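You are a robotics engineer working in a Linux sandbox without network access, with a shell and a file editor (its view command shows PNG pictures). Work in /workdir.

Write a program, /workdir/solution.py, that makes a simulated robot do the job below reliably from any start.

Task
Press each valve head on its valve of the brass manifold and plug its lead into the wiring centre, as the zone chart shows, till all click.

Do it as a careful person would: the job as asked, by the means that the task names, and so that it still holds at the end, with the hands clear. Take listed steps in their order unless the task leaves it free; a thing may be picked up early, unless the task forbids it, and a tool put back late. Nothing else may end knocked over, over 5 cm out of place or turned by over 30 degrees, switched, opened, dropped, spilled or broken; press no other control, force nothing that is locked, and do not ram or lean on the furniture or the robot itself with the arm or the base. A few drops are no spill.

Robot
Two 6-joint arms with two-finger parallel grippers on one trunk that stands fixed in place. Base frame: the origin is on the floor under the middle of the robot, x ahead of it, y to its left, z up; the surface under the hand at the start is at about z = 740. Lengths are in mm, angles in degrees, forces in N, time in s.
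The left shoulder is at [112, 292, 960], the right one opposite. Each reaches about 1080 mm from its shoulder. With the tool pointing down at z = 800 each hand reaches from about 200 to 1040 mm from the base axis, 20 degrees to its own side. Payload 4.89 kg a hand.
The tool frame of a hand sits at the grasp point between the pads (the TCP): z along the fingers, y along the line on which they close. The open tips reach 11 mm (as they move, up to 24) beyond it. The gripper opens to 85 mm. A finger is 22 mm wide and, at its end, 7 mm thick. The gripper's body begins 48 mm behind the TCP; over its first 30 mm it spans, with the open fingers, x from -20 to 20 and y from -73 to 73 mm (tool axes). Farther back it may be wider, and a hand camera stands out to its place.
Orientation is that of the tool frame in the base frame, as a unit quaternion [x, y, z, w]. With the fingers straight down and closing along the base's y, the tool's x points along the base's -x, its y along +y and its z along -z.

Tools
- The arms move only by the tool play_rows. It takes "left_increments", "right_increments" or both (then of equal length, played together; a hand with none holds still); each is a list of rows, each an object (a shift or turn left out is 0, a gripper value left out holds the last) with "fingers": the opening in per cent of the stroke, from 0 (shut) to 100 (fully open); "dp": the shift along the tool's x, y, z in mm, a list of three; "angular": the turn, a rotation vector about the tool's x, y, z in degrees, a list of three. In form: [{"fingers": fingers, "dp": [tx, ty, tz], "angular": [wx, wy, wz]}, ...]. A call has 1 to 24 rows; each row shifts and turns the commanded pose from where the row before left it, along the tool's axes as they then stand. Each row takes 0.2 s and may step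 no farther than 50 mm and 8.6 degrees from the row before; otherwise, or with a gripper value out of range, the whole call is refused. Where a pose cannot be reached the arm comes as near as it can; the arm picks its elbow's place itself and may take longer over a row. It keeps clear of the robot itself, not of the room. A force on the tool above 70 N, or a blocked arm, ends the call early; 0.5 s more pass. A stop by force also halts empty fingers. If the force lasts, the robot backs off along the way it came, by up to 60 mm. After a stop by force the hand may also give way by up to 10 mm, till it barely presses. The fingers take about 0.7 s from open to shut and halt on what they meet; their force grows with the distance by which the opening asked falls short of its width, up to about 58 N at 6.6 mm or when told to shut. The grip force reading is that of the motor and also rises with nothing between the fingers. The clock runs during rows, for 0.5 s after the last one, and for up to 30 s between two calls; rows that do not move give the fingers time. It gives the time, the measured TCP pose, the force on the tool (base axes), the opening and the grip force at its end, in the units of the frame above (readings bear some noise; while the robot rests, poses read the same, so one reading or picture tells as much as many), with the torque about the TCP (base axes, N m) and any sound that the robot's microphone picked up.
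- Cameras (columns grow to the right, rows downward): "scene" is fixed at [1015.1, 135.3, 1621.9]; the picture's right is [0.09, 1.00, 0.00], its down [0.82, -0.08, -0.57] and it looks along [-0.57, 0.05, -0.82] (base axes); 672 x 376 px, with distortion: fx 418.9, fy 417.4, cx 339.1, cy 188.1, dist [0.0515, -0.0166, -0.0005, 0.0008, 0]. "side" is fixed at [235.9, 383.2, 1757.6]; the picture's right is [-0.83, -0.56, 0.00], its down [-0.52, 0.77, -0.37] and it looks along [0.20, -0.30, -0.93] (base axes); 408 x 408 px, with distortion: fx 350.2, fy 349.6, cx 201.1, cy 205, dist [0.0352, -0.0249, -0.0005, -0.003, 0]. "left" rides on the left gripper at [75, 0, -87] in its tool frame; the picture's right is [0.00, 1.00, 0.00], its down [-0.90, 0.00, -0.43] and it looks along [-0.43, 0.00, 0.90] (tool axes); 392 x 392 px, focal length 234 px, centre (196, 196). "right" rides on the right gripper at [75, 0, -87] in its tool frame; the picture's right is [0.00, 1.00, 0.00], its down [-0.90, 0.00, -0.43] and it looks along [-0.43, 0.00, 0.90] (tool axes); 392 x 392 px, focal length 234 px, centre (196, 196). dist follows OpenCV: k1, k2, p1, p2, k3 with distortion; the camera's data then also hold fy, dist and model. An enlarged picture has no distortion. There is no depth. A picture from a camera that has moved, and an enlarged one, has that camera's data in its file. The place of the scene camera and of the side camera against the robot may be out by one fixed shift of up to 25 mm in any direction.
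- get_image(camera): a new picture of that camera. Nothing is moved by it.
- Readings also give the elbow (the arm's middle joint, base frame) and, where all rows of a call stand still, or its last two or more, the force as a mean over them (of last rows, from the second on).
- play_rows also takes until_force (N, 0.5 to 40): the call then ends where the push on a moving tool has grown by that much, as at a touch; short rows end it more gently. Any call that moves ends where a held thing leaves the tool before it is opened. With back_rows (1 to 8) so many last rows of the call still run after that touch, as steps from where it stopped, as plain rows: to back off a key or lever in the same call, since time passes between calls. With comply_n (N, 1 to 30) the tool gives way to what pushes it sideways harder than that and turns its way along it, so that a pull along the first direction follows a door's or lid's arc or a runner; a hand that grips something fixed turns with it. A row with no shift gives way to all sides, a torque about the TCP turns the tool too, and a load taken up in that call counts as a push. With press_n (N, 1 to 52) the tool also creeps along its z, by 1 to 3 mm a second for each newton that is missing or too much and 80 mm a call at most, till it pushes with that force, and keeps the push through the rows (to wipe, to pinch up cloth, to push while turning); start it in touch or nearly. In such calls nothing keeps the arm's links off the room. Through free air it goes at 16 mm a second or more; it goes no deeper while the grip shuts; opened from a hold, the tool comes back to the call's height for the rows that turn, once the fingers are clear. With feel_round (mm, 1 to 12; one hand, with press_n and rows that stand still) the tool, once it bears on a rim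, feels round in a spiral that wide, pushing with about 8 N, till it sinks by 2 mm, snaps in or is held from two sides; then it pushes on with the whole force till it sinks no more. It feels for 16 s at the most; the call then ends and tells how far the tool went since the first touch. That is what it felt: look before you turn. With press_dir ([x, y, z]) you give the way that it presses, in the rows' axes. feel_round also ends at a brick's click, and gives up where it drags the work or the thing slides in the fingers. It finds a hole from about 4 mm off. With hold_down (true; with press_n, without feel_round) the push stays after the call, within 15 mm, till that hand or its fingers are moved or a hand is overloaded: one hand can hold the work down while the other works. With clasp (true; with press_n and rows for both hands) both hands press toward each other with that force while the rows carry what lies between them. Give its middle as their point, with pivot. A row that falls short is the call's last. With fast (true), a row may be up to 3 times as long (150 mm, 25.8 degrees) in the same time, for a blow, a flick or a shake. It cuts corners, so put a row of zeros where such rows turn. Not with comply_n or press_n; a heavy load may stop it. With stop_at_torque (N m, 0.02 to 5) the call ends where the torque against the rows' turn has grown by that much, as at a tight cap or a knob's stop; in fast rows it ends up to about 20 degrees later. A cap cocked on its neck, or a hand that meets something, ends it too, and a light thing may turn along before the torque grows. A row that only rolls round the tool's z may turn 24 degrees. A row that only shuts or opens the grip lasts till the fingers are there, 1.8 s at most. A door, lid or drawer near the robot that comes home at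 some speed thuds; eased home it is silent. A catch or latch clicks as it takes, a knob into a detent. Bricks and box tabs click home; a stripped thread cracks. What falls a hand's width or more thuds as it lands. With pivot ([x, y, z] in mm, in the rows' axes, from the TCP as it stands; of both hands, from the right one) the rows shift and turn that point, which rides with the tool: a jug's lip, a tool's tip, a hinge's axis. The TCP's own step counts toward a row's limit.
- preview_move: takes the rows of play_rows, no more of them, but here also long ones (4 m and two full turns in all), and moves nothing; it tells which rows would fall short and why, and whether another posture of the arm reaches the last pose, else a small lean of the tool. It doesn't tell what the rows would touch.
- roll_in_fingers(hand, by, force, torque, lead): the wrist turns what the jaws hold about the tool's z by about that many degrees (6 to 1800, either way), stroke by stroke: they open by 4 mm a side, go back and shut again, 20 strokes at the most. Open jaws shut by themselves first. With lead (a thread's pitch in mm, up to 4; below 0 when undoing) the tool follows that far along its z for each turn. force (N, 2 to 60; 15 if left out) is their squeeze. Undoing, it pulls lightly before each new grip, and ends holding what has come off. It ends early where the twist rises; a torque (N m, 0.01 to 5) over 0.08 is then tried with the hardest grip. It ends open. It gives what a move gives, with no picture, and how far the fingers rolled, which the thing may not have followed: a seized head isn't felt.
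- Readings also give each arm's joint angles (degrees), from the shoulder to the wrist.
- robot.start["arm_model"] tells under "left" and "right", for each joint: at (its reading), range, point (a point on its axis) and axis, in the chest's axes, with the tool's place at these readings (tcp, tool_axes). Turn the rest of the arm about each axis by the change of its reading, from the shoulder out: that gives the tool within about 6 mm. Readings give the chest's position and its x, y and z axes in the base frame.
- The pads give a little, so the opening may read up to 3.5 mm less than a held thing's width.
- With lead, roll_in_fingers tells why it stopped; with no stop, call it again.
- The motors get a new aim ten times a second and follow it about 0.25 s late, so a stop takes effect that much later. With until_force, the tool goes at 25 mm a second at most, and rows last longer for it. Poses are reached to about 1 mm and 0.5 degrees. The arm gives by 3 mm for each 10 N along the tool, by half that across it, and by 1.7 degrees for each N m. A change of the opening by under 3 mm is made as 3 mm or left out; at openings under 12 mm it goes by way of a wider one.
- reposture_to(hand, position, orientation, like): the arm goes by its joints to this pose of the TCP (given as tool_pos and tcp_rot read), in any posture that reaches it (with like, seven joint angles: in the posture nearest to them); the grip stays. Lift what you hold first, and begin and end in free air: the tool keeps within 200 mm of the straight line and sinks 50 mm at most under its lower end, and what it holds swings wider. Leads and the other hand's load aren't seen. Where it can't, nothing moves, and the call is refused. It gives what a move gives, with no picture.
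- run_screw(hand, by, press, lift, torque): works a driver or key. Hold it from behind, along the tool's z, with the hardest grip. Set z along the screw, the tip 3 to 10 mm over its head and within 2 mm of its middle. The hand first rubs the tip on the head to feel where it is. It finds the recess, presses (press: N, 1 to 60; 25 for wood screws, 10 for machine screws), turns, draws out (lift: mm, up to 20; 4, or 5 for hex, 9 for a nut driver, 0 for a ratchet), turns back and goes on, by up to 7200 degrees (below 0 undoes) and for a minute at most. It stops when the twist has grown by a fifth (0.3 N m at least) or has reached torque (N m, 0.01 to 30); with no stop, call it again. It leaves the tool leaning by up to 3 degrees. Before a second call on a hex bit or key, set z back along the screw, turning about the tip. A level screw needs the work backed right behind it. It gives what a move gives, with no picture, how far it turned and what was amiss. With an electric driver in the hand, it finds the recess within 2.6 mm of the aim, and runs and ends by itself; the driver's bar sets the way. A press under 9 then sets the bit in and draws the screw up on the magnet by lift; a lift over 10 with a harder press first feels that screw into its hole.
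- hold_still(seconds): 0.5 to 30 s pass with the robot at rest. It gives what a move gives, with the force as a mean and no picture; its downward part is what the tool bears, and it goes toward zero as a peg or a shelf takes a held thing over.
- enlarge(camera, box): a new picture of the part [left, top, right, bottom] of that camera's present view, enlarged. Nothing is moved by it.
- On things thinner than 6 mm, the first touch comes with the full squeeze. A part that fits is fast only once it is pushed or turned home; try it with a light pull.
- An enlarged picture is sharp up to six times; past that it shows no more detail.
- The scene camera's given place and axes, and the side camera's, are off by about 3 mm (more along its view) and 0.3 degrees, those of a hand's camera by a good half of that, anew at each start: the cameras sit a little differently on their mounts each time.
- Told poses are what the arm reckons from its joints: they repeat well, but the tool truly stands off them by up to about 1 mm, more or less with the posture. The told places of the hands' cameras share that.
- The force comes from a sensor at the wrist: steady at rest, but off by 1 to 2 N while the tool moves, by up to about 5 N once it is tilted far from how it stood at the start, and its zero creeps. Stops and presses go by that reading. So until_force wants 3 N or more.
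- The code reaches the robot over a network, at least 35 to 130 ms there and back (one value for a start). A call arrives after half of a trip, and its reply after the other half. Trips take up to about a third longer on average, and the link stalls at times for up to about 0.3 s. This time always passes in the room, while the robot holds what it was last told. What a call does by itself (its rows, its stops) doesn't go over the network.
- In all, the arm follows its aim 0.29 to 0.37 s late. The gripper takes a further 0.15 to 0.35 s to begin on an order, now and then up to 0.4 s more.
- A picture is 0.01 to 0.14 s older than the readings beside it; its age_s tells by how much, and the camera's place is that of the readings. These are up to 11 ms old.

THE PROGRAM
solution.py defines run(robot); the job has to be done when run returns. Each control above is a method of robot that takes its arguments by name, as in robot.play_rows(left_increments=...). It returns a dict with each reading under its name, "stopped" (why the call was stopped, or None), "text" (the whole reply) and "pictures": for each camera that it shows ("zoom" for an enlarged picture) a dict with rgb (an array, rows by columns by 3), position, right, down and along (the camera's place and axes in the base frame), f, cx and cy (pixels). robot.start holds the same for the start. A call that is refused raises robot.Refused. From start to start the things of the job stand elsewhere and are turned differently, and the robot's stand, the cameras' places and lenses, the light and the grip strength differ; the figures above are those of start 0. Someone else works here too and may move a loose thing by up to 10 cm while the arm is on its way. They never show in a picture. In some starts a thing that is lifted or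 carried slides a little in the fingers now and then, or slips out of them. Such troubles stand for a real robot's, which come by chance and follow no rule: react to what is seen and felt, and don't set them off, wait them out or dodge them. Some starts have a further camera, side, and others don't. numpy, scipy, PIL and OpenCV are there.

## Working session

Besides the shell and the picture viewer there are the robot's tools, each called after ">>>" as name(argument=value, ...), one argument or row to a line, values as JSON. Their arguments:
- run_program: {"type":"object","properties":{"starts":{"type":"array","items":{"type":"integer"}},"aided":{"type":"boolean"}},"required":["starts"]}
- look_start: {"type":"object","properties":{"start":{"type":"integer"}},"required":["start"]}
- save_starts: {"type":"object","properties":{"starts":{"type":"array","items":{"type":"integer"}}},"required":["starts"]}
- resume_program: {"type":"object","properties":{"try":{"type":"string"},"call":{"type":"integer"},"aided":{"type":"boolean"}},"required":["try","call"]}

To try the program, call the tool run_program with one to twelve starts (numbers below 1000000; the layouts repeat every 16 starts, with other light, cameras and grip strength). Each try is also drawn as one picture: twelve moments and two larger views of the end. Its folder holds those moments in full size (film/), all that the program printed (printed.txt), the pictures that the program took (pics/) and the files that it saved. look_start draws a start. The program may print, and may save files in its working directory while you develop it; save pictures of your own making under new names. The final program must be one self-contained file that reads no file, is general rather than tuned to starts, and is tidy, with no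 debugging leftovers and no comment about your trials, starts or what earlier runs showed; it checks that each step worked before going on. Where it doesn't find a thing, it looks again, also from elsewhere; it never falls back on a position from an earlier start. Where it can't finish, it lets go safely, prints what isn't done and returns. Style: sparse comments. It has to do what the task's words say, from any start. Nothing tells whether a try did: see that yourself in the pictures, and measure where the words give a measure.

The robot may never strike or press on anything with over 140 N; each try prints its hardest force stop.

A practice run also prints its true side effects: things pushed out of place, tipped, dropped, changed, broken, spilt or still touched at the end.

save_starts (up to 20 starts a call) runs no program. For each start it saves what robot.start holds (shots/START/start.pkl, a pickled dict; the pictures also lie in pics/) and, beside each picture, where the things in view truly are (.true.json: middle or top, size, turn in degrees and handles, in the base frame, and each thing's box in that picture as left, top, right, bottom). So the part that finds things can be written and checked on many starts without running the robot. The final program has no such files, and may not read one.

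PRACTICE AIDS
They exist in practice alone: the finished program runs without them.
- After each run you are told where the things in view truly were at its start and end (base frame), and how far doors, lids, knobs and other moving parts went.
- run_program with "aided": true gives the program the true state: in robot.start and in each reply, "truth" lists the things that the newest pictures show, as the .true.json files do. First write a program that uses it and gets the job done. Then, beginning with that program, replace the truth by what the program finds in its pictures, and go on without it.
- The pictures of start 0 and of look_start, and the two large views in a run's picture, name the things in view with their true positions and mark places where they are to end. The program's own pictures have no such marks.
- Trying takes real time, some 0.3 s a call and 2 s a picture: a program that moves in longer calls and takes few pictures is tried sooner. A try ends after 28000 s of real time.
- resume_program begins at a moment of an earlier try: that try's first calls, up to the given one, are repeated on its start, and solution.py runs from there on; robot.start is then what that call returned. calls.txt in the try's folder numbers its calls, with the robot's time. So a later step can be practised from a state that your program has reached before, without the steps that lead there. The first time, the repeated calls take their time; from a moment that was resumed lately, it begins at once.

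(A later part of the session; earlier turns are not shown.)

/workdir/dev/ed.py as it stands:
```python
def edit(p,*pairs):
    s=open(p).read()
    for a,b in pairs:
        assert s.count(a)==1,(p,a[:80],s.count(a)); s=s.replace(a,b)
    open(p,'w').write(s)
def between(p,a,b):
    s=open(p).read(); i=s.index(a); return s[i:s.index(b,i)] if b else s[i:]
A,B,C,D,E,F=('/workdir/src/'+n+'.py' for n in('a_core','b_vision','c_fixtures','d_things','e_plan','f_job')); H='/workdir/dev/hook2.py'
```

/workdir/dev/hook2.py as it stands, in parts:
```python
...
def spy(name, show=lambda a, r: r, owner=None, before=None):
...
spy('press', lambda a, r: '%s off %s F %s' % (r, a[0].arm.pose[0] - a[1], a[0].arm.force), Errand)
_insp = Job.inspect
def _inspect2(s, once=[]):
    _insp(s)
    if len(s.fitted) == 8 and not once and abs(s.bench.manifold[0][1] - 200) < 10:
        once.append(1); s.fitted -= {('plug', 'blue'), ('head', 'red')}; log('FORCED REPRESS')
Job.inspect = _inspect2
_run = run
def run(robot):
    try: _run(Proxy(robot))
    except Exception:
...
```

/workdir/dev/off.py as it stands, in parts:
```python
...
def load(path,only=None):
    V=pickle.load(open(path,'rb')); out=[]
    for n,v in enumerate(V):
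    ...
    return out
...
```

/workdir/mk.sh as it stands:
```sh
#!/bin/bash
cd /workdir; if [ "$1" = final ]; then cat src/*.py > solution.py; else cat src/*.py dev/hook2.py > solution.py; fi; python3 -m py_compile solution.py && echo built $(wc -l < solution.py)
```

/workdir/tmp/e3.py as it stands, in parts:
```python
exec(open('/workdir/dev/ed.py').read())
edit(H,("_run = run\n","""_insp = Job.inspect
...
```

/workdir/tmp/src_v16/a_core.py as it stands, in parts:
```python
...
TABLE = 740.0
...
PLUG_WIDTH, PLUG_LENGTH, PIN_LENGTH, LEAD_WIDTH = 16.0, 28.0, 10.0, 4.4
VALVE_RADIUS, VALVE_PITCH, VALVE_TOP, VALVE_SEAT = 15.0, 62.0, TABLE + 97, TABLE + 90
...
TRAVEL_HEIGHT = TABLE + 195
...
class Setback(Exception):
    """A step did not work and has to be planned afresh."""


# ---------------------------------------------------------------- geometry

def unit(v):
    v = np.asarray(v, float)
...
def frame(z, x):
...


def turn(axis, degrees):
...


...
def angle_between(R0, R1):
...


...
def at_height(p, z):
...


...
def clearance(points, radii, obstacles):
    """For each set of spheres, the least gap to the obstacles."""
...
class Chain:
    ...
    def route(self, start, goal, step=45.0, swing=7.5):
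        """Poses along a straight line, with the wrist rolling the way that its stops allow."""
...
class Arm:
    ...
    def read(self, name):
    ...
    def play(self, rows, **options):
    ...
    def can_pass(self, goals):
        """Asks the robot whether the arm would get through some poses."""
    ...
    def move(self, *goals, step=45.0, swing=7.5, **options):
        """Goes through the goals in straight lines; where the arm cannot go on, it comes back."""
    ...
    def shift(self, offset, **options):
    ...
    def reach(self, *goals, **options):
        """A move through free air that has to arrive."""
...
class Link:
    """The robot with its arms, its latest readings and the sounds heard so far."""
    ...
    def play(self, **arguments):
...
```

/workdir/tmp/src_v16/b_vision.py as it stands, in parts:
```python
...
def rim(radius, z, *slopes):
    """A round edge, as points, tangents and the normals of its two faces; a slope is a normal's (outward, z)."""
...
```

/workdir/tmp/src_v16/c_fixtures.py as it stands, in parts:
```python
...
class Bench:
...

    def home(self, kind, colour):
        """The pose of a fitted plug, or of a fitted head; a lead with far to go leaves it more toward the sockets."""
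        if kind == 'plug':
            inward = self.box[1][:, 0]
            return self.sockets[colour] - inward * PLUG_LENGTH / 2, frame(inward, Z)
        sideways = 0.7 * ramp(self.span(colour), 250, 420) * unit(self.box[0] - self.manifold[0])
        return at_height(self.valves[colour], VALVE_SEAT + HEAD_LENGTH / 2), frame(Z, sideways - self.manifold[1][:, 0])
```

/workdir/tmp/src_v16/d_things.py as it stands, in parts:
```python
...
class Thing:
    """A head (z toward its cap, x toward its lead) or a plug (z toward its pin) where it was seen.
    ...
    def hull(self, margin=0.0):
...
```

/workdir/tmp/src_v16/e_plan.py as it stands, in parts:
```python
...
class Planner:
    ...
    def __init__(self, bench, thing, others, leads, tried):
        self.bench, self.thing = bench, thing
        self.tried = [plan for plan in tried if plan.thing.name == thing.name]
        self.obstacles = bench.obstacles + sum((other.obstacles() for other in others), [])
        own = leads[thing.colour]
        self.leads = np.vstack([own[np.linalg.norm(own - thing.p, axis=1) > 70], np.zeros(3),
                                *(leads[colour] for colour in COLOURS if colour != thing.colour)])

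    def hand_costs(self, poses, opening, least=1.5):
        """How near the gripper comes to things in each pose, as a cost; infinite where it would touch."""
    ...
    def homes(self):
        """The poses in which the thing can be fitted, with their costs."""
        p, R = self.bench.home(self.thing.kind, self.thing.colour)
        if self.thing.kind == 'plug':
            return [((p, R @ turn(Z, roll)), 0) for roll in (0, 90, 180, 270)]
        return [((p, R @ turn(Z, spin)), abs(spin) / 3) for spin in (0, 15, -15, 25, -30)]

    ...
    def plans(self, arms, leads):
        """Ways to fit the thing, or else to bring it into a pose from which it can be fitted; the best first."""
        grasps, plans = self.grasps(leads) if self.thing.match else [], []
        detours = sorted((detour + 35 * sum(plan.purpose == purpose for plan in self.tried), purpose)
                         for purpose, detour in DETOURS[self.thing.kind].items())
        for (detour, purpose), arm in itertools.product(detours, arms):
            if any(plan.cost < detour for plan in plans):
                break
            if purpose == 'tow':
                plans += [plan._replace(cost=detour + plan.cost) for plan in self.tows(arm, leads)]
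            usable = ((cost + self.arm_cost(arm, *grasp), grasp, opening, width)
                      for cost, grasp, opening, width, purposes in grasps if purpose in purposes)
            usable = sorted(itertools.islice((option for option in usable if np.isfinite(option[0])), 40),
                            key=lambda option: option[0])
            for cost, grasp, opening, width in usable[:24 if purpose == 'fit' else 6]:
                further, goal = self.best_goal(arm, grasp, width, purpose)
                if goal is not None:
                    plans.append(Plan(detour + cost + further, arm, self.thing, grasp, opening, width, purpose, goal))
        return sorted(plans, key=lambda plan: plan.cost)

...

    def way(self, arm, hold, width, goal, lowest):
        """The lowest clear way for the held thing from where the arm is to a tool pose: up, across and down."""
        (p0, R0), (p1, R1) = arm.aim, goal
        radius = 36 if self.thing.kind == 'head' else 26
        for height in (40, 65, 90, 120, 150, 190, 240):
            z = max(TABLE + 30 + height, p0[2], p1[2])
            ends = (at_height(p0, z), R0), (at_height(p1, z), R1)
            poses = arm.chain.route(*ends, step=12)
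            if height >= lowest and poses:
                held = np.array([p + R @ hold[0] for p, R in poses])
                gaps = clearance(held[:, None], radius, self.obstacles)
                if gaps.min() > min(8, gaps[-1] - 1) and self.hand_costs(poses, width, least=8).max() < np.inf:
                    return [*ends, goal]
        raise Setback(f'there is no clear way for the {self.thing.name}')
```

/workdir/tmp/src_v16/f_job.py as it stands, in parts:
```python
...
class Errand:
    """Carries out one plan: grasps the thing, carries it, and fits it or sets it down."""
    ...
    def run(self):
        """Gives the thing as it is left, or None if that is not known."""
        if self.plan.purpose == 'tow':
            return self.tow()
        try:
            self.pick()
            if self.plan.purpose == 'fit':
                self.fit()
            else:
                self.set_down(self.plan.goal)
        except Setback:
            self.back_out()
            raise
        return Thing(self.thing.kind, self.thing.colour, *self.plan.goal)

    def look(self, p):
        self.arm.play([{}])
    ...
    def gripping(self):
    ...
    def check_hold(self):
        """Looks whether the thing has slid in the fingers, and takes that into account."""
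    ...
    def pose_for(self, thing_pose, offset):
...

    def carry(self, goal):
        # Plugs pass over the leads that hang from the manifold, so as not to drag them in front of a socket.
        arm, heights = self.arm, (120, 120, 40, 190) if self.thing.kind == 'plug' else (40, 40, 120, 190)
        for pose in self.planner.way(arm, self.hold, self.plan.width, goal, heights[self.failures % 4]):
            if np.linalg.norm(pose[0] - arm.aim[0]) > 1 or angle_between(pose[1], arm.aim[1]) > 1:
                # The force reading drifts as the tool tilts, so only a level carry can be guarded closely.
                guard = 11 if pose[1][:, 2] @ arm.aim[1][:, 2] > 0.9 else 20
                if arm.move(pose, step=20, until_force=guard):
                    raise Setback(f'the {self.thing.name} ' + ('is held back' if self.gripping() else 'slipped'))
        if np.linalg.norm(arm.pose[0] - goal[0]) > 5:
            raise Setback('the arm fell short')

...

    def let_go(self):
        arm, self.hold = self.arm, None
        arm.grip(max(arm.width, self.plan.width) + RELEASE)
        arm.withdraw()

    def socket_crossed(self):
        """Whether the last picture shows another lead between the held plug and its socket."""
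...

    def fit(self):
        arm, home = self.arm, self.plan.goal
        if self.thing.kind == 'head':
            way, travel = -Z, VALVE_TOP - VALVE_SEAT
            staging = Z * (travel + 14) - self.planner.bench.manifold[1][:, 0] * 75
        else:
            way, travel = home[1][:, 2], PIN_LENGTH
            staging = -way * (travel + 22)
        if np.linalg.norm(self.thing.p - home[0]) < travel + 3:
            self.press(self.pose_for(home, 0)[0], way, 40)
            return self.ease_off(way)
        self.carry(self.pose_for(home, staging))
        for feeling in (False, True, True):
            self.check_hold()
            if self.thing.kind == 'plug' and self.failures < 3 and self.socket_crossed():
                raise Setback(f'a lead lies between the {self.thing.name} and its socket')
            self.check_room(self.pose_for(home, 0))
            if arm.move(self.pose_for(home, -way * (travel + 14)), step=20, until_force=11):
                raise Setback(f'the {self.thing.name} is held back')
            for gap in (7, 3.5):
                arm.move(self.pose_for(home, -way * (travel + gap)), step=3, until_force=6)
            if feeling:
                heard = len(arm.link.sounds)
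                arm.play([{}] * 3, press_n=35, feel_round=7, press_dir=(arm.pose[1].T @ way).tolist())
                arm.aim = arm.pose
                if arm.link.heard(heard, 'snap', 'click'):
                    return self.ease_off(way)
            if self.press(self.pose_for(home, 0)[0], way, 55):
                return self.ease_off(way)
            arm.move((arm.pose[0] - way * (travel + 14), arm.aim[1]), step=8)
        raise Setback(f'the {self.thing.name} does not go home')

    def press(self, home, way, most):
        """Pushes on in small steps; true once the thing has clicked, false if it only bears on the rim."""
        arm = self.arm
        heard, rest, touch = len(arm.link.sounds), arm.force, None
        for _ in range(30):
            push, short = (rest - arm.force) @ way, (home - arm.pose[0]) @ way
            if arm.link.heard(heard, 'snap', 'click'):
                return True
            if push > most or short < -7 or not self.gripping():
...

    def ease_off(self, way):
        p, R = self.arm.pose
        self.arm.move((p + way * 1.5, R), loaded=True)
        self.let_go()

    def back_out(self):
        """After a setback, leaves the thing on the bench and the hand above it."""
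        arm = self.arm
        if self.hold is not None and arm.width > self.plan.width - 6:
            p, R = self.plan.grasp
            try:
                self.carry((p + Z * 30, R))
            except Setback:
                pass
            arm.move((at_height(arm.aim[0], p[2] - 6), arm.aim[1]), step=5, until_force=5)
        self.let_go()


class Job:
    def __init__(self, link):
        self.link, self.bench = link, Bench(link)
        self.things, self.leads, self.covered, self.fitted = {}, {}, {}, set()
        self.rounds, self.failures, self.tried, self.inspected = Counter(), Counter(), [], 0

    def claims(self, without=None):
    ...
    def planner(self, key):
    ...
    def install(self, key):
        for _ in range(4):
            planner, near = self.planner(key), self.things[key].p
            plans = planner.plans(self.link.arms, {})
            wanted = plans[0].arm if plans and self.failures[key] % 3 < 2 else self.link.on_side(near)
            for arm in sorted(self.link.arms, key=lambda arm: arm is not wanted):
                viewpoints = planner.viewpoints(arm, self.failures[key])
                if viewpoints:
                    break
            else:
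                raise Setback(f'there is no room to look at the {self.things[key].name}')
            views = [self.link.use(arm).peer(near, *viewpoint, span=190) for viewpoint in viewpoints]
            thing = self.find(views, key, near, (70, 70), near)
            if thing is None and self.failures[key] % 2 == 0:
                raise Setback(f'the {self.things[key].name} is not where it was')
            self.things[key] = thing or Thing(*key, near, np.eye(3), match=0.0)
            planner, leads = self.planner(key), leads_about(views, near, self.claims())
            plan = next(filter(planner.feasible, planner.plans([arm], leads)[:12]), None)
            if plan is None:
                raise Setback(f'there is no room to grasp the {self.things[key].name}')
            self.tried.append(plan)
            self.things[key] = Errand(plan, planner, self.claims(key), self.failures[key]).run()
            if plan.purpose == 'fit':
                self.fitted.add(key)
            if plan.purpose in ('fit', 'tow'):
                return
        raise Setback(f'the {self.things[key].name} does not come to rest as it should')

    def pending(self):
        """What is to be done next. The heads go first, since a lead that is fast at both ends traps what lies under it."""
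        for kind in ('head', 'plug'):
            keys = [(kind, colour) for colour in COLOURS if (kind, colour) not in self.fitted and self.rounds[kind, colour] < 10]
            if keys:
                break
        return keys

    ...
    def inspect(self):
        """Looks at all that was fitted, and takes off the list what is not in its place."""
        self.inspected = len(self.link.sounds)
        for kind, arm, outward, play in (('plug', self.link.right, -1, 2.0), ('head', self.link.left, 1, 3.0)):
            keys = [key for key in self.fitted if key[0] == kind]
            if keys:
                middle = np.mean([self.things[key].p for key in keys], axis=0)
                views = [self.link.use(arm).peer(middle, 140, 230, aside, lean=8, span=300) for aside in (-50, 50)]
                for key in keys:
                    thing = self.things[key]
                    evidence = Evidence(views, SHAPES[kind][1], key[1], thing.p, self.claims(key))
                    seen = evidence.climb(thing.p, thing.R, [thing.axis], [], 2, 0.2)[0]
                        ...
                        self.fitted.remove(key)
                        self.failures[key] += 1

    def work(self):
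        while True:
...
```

View /workdir/tmp/a.png

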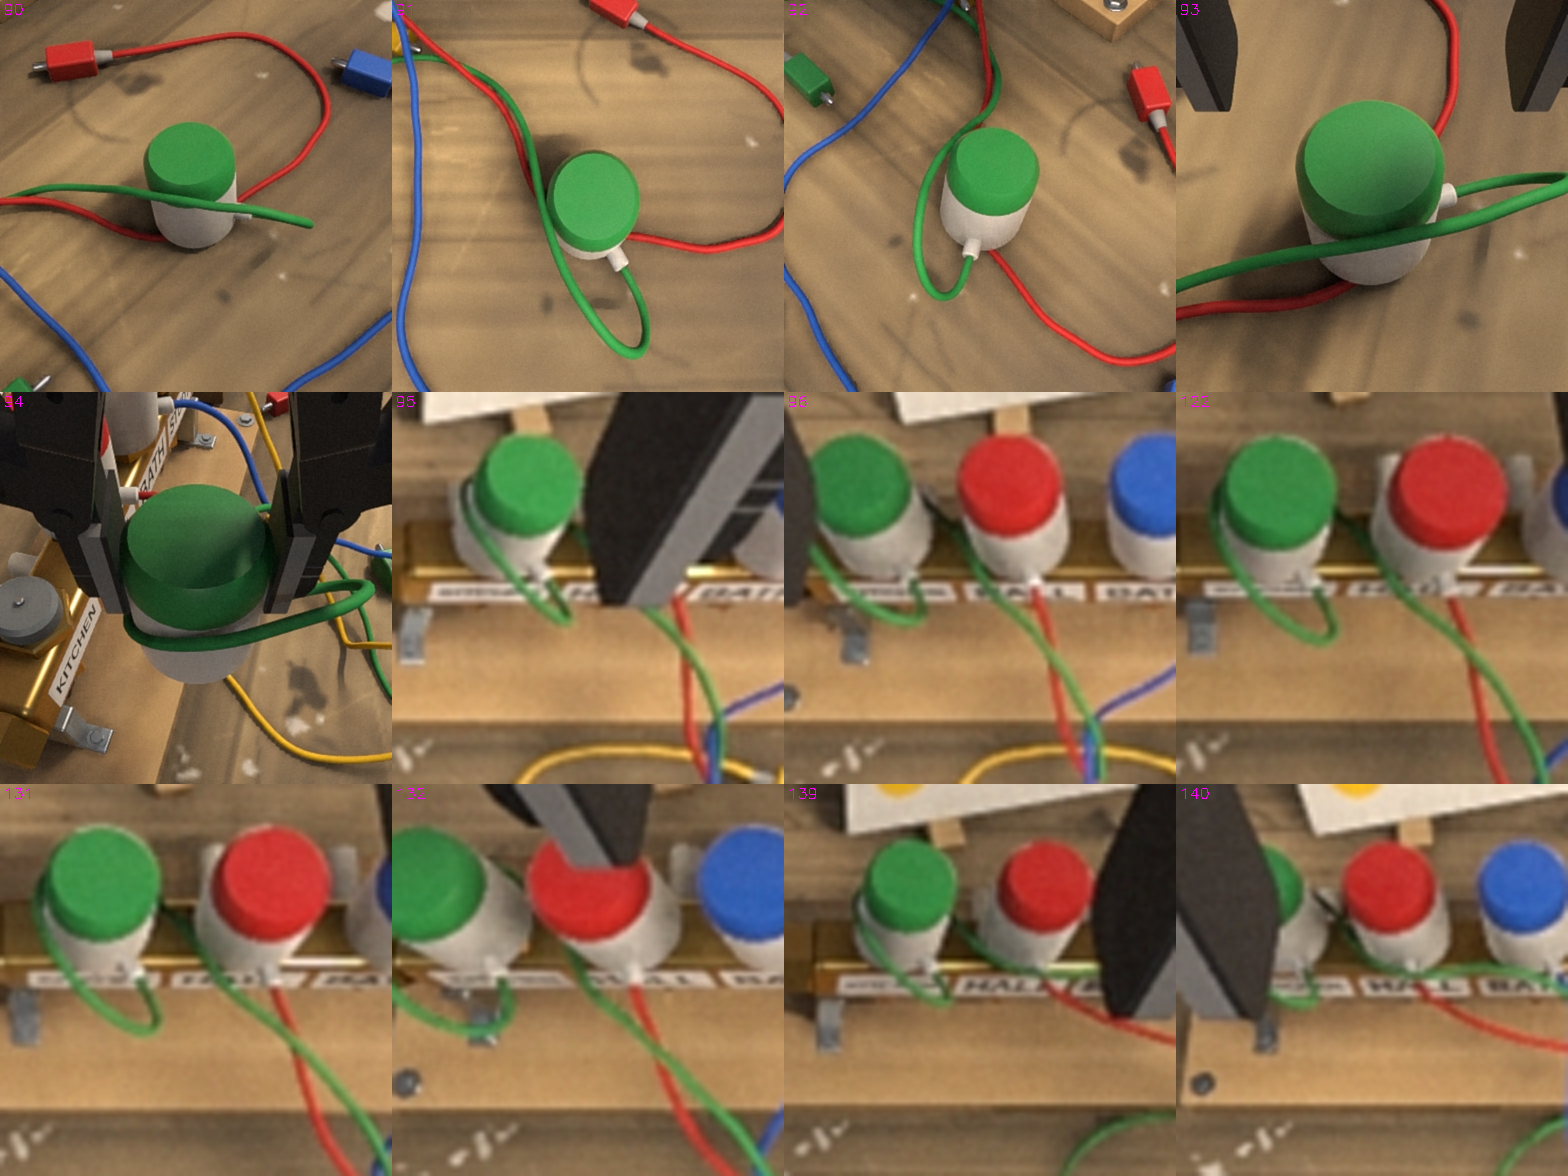

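```bash
cd /workdir
cat src/a_core.py src/b_vision.py > solution.py; cat >> solution.py <<'E'

def run(robot):
    link = Link(robot); arm = link.left; ims = []
    def snap(tag):
        arm.play([{}])
        im = np.asarray(robot.get_image(camera='left')['pictures']['left']['rgb'])[::-1, ::-1, ::-1].copy()
        cv2.putText(im, tag, (3, 14), 0, .5, (255, 0, 255), 1); ims.append(im); print(tag, arm.force)
    p, R = arm.aim
    snap('0')
    for z in (850, 895, 940, 990, 1040):
        arm.move((at_height(p, z), R), step=20, until_force=11); snap(str(z))
    arm.move((np.array([550, 291, 1040.]), R), step=20, until_force=11); snap('across')
    arm.move((np.array([550, 291, 895.]), R), step=20, until_force=11); snap('down')
    cv2.imwrite('m.png', np.vstack([np.hstack(ims[k:k + 4]) for k in (0, 4)]))
E
```

```text
(no output)
```

>>> resume_program(
  try="016_start8",
  call=428,
)

```text
start 8: the program ran to its end; ended at 784 s after 23 calls; force stops 0; side effects: ufh green head is still touched; picture: runs/017_start8/film.png
truly, at the start (base frame, mm): green valve lead middle [442.0, 55.0, 747.0]; green valve head middle [562.0, -112.0, 761.0], turned -137.0 degrees; green zone plug middle [408.0, 134.0, 748.0], turned 180.0 degrees; red valve lead middle [475.0, -96.0, 744.0]; red valve head middle [564.0, 6.0, 761.0], turned 100.0 degrees; red zone plug middle [510.0, -34.0, 748.0], turned 0.0 degrees; blue valve lead middle [295.0, -54.0, 709.0]; blue valve head middle [390.0, 44.0, 761.0], turned -77.0 degrees; blue zone plug middle [402.0, -126.0, 748.0], turned -25.0 degrees; yellow valve lead middle [483.0, 333.0, 745.0]; yellow valve head middle [320.0, 227.0, 762.0], turned 29.0 degrees; yellow zone plug middle [508.0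, 147.0, 748.0], turned 174.0 degrees
truly, at the end (base frame, mm): green valve lead middle [501.0, 187.0, 793.0]; green valve head middle [547.0, 293.0, 875.0], turned -58.0 degrees; green zone plug middle [451.0, 116.0, 748.0], turned 18.0 degrees; red valve lead middle [472.0, 44.0, 762.0]; red valve head middle [625.0, 231.0, 856.0], turned -76.0 degrees; red zone plug middle [547.0, -7.0, 748.0], turned -48.0 degrees; blue valve lead middle [405.0, 36.0, 763.0]; blue valve head middle [625.0, 169.0, 856.0], turned -61.0 degrees; blue zone plug middle [411.0, -129.0, 748.0], turned -72.0 degrees; yellow valve lead middle [501.0, 212.0, 766.0]; yellow valve head middle [625.0, 107.0, 856.0], turned -92.0 degrees; yellow zone plug middle [521.0, 128.0, 748.0], turned 155.0 degrees; zone chart middle [844.0, 117.0, 876.0], turned -79.0 degrees
0 [-0.4 -0.4  1.6]
850 [-0.7 -0.1  0.1]
895 [-1.1 -0.2 -0.1]
940 [-0.8  0.1 -0.2]
990 [-1.  -0.5 -0.2]
1040 [-0.6  0.1  0. ]
across [-0.7 -0.7  0.4]
down [-0.7 -0.4  0.7]
```

View /workdir/runs/017_start8/m.png

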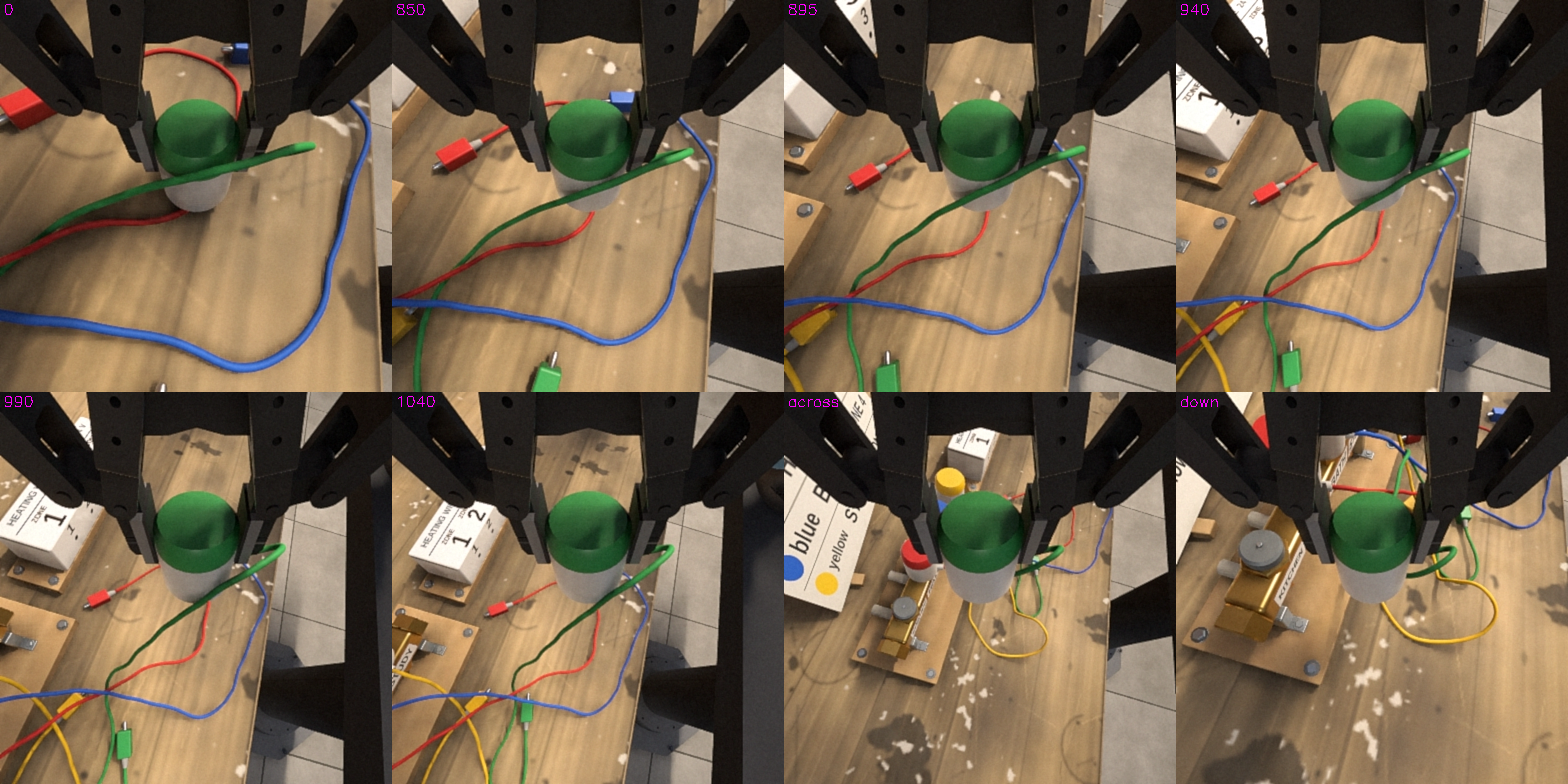

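```bash
cd /workdir; cat > tmp/d.py <<'E'
import pickle,glob,sys,numpy as np,re
for d in sorted(glob.glob('/workdir/runs/016_*')):
    V=pickle.load(open(d+'/views.pkl','rb')); T={}
    for v in V: T.update(v['truth'])
    hx=T['red valve head']['centre'][0]
    log=open(d+'/log.txt').read()
    pr=[l for l in log.split('\n') if l.startswith('press')]
    print(d[-8:],hx,[T[c+' zone plug']['centre'][0]-hx for c in('red','yellow','blue','green')],[T[c+' valve head']['centre'][2] for c in('red','yellow','blue','green')],[re.search(r'off \[\s*(\S+).*F \[\s*(\S+)',l).groups() for l in pr[4:]])
E
python3 tmp/d.py; grep -E "^(58[0-9]|59[0-6]) " runs/016_start8/trace.txt | cut -c1-130
```

```text
6_start0 625.0 [-40.0, -40.0, -39.0, -40.0] [856.0, 856.0, 856.0, 856.0] [('0.6', '-16.8'), ('1.2', '-16.6'), ('1.', '-15.4'), ('1.8', '-20.1')]
_start12 625.0 [-40.0, -39.0, -40.0, -39.0] [856.0, 856.0, 856.0, 856.0] [('0.6', '-12.5'), ('1.4', '-18.6'), ('0.3', '-9.'), ('-13.7', '-24.9')]
_start13 625.0 [-40.0, -41.0, -39.0, -39.0] [856.0, 856.0, 856.0, 856.0] [('0.4', '-15.'), ('0.9', '-10.9'), ('2.5', '-18.4'), ('2.', '-21.'), ('-0.', '-8.8'), ('2.4', '-45.3')]
_start14 675.0 [-41.0, -40.0, -40.0, -39.0] [856.0, 856.0, 856.0, 856.0] [('1.4', '-13.1'), ('2.2', '-12.'), ('2.6', '-14.9'), ('2.8', '-18.1')]
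6_start2 675.0 [-41.0, -39.0, -39.0, -40.0] [856.0, 856.0, 856.0, 856.0] [('-0.7', '-15.8'), ('0.8', '-18.6'), ('2.', '-19.6'), ('0.3', '-13.6'), ('-0.2', '-6.9'), ('2.5', '-42.8')]
6_start3 675.0 [-39.0, -41.0, -39.0, -39.0] [856.0, 856.0, 856.0, 856.0] [('0.4', '-14.3'), ('-1.2', '-15.4'), ('0.', '-16.2'), ('-0.4', '-13.2')]
6_start4 625.0 [-40.0, -40.0, -39.0, -39.0] [856.0, 856.0, 856.0, 856.0] [('0.1', '-8.5'), ('-2.8', '-17.4'), ('2.4', '-14.6'), ('1.6', '-16.6')]
6_start5 625.0 [-39.0, -40.0, -39.0, -40.0] [856.0, 856.0, 856.0, 856.0] [('1.8', '-14.8'), ('0.7', '-17.3'), ('0.8', '-22.3'), ('-0.2', '-11.9')]
6_start6 625.0 [-39.0, -39.0, -40.0, -40.0] [856.0, 856.0, 856.0, 856.0] [('-0.2', '-13.4'), ('-0.1', '-18.9'), ('-0.5', '-10.3'), ('-1.1', '-11.')]
6_start7 625.0 [-40.0, -39.0, -39.0, -39.0] [856.0, 856.0, 856.0, 856.0] [('1.7', '-15.4'), ('1.8', '-21.5'), ('0.8', '-13.7'), ('1.7', '-14.8')]
6_start8 625.0 [-39.0, -40.0, -39.0, -143.0] [856.0, 856.0, 856.0, 856.0] [('1.5', '-15.7'), ('2.', '-9.7'), ('2.2', '-19.5')]
6_start9 625.0 [-40.0, -39.0, -39.0, -41.0] [856.0, 856.0, 856.0, 856.0] [('-0.1', '-10.7'), ('-1.2', '-17.3'), ('0.1', '-18.5'), ('-1.9', '-12.7'), ('-0.5', '-8.2'), ('0.3', '-39.8')]
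580 1027 move l 1 {'until_force': 11} [ 552.6 -125.4  808. ] F [-0.5 -0.4  0.8] w 16.0  
581 1029 move l 3 {'until_force': 6} [ 559.5 -125.3  807.8] F [-0.7 -0.5  1.2] w 16.0  
582 1030 move l 2 {'until_force': 6} [ 563.2 -125.4  807.8] F [-0.9 -0.2  0.8] w 16.0  
583 1031 move l 1  [ 565.  -124.9  807.7] F [-1.  -0.2  1. ] w 16.0  
584 1032 move l 1  [ 567.  -125.5  807.7] F [-0.8 -0.3  0.8] w 16.0  
585 1033 move l 1  [ 568.3 -124.9  807.7] F [-1.  -0.4  0.9] w 16.0  
586 1034 move l 1  [ 569.9 -125.5  807.3] F [-1.5 -0.2  0.1] w 16.0  
587 1035 move l 1  [ 571.2 -125.5  807.2] F [-4.1 -1.9 -1.9] w 16.0  
588 1036 move l 1  [ 572.4 -125.4  807.4] F [-7.  -0.6 -1.4] w 16.0  
589 1037 move l 1  [ 573.6 -125.5  807.4] F [-9.5  1.2 -1. ] w 16.0  
590 1038 move l 1  [ 574.5 -125.4  807.3] F [-12.1   0.3  -0.9] w 16.0  
591 1039 move l 1  [ 576.9 -125.5  807.2] F [-9.8  1.1 -0.8] w 16.0  
592 1040 move l 1  [ 578.6 -125.4  807.3] F [-9.7  0.3 -1.4] w 16.0  snap
593 1041 move l 1  [ 578.8 -125.4  807.4] F [-7.8  0.3  0.7] w 16.0  
594 1043 g l 1  [ 578.7 -125.5  807.5] F [-0.9  0.2  1. ] w 31.6  
595 1046 move l 3 {'until_force': 7} [ 568.5 -124.8  866.1] F [-1.2  0.   0.6] w 31.6  
596 1049 move l 4 {'until_force': 7} [ 568.3 -124.7  934.8] F [-0.9 -0.2  0.8] w 31.6  
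```

```bash
cd /workdir; cat > tmp/e.py <<'E'
exec(open('/workdir/dev/ed.py').read())
edit(F,
('''        """Gives the thing as it is left, or None if that is not known."""
        if self.plan.purpose == 'tow':''','''        if self.plan.purpose == 'tow':'''),
('''            raise
        return Thing(self.thing.kind, self.thing.colour, *self.plan.goal)
''','''            raise
'''),
(between(F,"    def carry(self, goal):","    def let_go"),
'''    def carry(self, goal, height=40):
        arm = self.arm
        for pose in self.planner.way(arm, self.hold, self.plan.width, goal, height):
            if np.linalg.norm(pose[0] - arm.aim[0]) > 1 or angle_between(pose[1], arm.aim[1]) > 1:
                # The force reading drifts as the tool tilts, so only a level carry can be guarded closely.
                self.draw(pose, 11 if pose[1][:, 2] @ arm.aim[1][:, 2] > 0.9 else 18)
        if np.linalg.norm(arm.pose[0] - goal[0]) > 5:
            raise Setback('the arm fell short')

    def draw(self, pose, guard):
        if self.arm.move(pose, step=20, until_force=guard):
            raise Snag(f'the {self.thing.name} is held back') if self.gripping() else Setback(f'the {self.thing.name} slipped')

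    def has_room(self, thing_pose):
        return np.isfinite(self.planner.hand_costs([self.pose_for(thing_pose, 0)], self.plan.width, least=-1)[0])

    def set_down(self, thing_pose):
        self.carry(self.pose_for(thing_pose, Z * 30), (40, 120, 40, 190)[self.failures % 4])
        planned = self.hold
        self.check_hold()
        if not self.has_room(thing_pose):
            self.hold = planned
        self.arm.reach(self.pose_for(thing_pose, Z * 30))
        self.arm.move(self.pose_for(thing_pose, -Z * 5), step=3, until_force=4)
        self.let_go()

'''),
(between(F,"    def fit(self):","    def ease_off"),
'''    def fit(self):
        # A head is lifted till its lead hangs clear below it, and a plug passes over the other leads.
        arm, home = self.arm, self.plan.goal
        if self.thing.kind == 'head':
            way, travel, heights = -Z, VALVE_TOP - VALVE_SEAT, (240, 150, 330, 240)
            staging = Z * (travel + 14) - self.planner.bench.manifold[1][:, 0] * 90
        else:
            way, travel, heights = home[1][:, 2], PIN_LENGTH, (120, 120, 40, 190)
            staging = -way * (travel + 22)
        if self.planner.seated:
            if self.failures < 2:
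                self.press(self.pose_for(home, 0)[0], way, 40)
                return self.ease_off(way)
            arm.shift(-way * (travel + 18), step=3)
        self.carry(self.pose_for(home, staging), heights[self.failures % 4])
        for feeling in (False, True, True):
            self.check_hold()
            if self.thing.kind == 'plug' and self.failures < 3 and self.socket_crossed():
                raise Setback(f'a lead lies between the {self.thing.name} and its socket')
            if not self.has_room(home):
                raise Setback(f'the {self.thing.name} has slid too far in the fingers')
            self.draw(self.pose_for(home, -way * (travel + 14)), 11)
            for gap in (7, 3.5):
                arm.move(self.pose_for(home, -way * (travel + gap)), step=3, until_force=6)
            if (feeling and self.feel(way)) or self.press(self.pose_for(home, 0)[0], way, 55):
                return self.ease_off(way)
            arm.move((arm.pose[0] - way * (travel + 14), arm.aim[1]), step=8)
        raise Setback(f'the {self.thing.name} does not go home')

    def feel(self, way):
        """Feels round for the opening; true if the thing clicked in."""
        arm, heard = self.arm, len(self.arm.link.sounds)
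        arm.play([{}] * 3, press_n=35, feel_round=7, press_dir=(arm.pose[1].T @ way).tolist())
        arm.aim = arm.pose
        return arm.link.heard(heard, 'snap', 'click')

    def press(self, home, way, most):
        """Pushes on in small steps; true once the thing has clicked and sits firm, false if it only bears on the rim."""
        arm = self.arm
        heard, rest, touch = len(arm.link.sounds), arm.force, None
        for _ in range(30):
            push, short = (rest - arm.force) @ way, (home - arm.pose[0]) @ way
            clicked = arm.link.heard(heard, 'snap', 'click')
            if push > (20 if clicked else most) or short < -7 or not self.gripping():
                return clicked or (push > most and abs(short) < 2.5)
            if touch is None and push > 5:
                touch = push, short
            if push > 20 and short > 4 and touch[1] - short < 0.06 * (push - touch[0]):
                return False
            arm.shift(way * 1.8, loaded=True)
        return False

'''),
('''            self.things[key] = Errand(plan, planner, self.claims(key), self.failures[key]).run()
            if plan.purpose == 'fit':
                self.fitted.add(key)
            if plan.purpose in ('fit', 'tow'):
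                return
''','''            Errand(plan, planner, self.claims(key), self.failures[key]).run()
            if plan.purpose == 'tow':
                return
            self.things[key] = Thing(*key, *plan.goal)
            if plan.purpose == 'fit':
                return self.fitted.add(key)
'''),
("self.rounds[kind, colour] < 10","self.rounds[kind, colour] < 12"),
('''        self.rounds, self.failures, self.tried, self.inspected = Counter(), Counter(), [], 0
''','''        self.rounds, self.failures, self.snags = Counter(), Counter(), Counter()
        self.tried, self.inspected = [], 0
'''),
('''                self.failures[key] += 1
                print('Trying again:', setback)
''','''                self.note(key, setback)

    def note(self, key, setback):
        """Counts a failure. If a plug's lead keeps running out, its head comes off again so that the lead can hang free."""
        print('Trying again:', setback)
        self.failures[key] += 1
        if isinstance(setback, Snag) and key[0] == 'plug':
            self.snags[key] += 1
            if self.snags[key] % 3 == 0:
                self.fitted.discard(('head', key[1]))
                self.failures['head', key[1]] = 2
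'''))
edit(A,('''    """A step did not work and has to be planned afresh."""
''','''    """A step did not work and has to be planned afresh."""


class Snag(Setback):
    """A lead holds back what is carried."""
'''))
edit(E,
('''        self.tried = [plan''','''        self.seated = np.linalg.norm(thing.p - bench.home(thing.kind, thing.colour)[0]) < 12
        self.tried = [plan'''),
('''        if self.thing.kind == 'plug':
            return [((p, R @ turn(Z, roll)), 0)''','''        if self.seated:
            return [((p, frame(R[:, 2], self.thing.R[:, 0])), 0)]
        if self.thing.kind == 'plug':
            return [((p, R @ turn(Z, roll)), 0)'''),
('''DETOURS[self.thing.kind].items())''','''DETOURS[self.thing.kind].items() if purpose == 'fit' or not self.seated)'''),
(between(E,"    def way(self",None),
'''    def way(self, arm, hold, width, goal, wanted):
        """A clear way for the held thing to a tool pose: up, across as near the wanted height as can be, and down."""
        (p0, R0), (p1, R1) = arm.aim, goal
        radius = 36 if self.thing.kind == 'head' else 26
        for height in sorted((40, 65, 90, 120, 150, 190, 240, 330), key=lambda height: abs(height - wanted)):
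            z = max(TABLE + 30 + height, p0[2], p1[2])
            ends = (at_height(p0, z), R0), (at_height(p1, z), R1)
            poses = arm.chain.route(*ends, step=12)
            if poses and (z <= TRAVEL_HEIGHT or arm.can_pass([*ends, goal])):
                held = np.array([p + R @ hold[0] for p, R in poses])
                gaps = clearance(held[:, None], radius, self.obstacles)
                if gaps.min() > min(8, gaps[-1] - 1) and self.hand_costs(poses, width, least=8).max() < np.inf:
                    return [*ends, goal]
        raise Setback(f'there is no clear way for the {self.thing.name}')


'''))
edit(H,(between(H,"_insp = Job.inspect","_run = run"),'''_insp = Job.inspect
def _inspect2(s, once=[]):
    _insp(s)
    if len(s.fitted) == 8 and not once and FORCE(s):
        once.append(1); s.fitted -= {('plug', 'blue'), ('head', 'green')}; s.failures['plug', 'blue'] = s.failures['head', 'green'] = 2; log('FORCED REFIT')
FORCE = lambda s: abs(s.bench.manifold[0][1] - 200) < 10
Job.inspect = _inspect2
spy('way', lambda a, r: 'z %.0f for %d' % (r[0][0][2], a[5]) if a[5] > 120 else None, Planner)
'''))
E
python3 tmp/e.py && ./mk.sh; tail -c 300 src/e_plan.py; head -c 200 src/f_job.py
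```

```text
built 1928
               gaps = clearance(held[:, None], radius, self.obstacles)
                if gaps.min() > min(8, gaps[-1] - 1) and self.hand_costs(poses, width, least=8).max() < np.inf:
                    return [*ends, goal]
        raise Setback(f'there is no clear way for the {self.thing.name}')


# ---------------------------------------------------------------- handling

class Errand:
    """Carries out one plan: grasps the thing, carries it, and fits it or sets it down."""

    def __init__(
```

```bash
cd /workdir; cat > tmp/e.py <<'E'
exec(open('/workdir/dev/ed.py').read())
edit(C,('''    def home(self, kind, colour):''','''    def holds(self, thing):
        return bool(np.linalg.norm(thing.p - self.home(thing.kind, thing.colour)[0]) < 12)

    def home(self, kind, colour):'''))
edit(E,('''        self.seated = np.linalg.norm(thing.p - bench.home(thing.kind, thing.colour)[0]) < 12
''','''        self.seated = bench.holds(thing)
        self.tethered = any(other.colour == thing.colour and bench.holds(other) for other in others)
'''))
edit(F,('''            way, travel, heights = -Z, VALVE_TOP - VALVE_SEAT, (240, 150, 330, 240)
''','''            way, travel = -Z, VALVE_TOP - VALVE_SEAT
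            height = 40 if self.planner.tethered else (240, 150, 330, 240)[self.failures % 4]
'''),
('''            way, travel, heights = home[1][:, 2], PIN_LENGTH, (120, 120, 40, 190)
''','''            way, travel = home[1][:, 2], PIN_LENGTH
            height = (120, 120, 40, 190)[self.failures % 4]
'''),
("self.carry(self.pose_for(home, staging), heights[self.failures % 4])","self.carry(self.pose_for(home, staging), height)"),
('''            p, R = self.plan.grasp
            try:
''','''            p, R = self.plan.grasp
            if self.planner.seated:
                p = p - X * 110 - Z * (self.thing.hull()[:, 2].min() - TABLE)
            try:
'''))
E
python3 tmp/e.py && ./mk.sh
```

```text
built 1936
```

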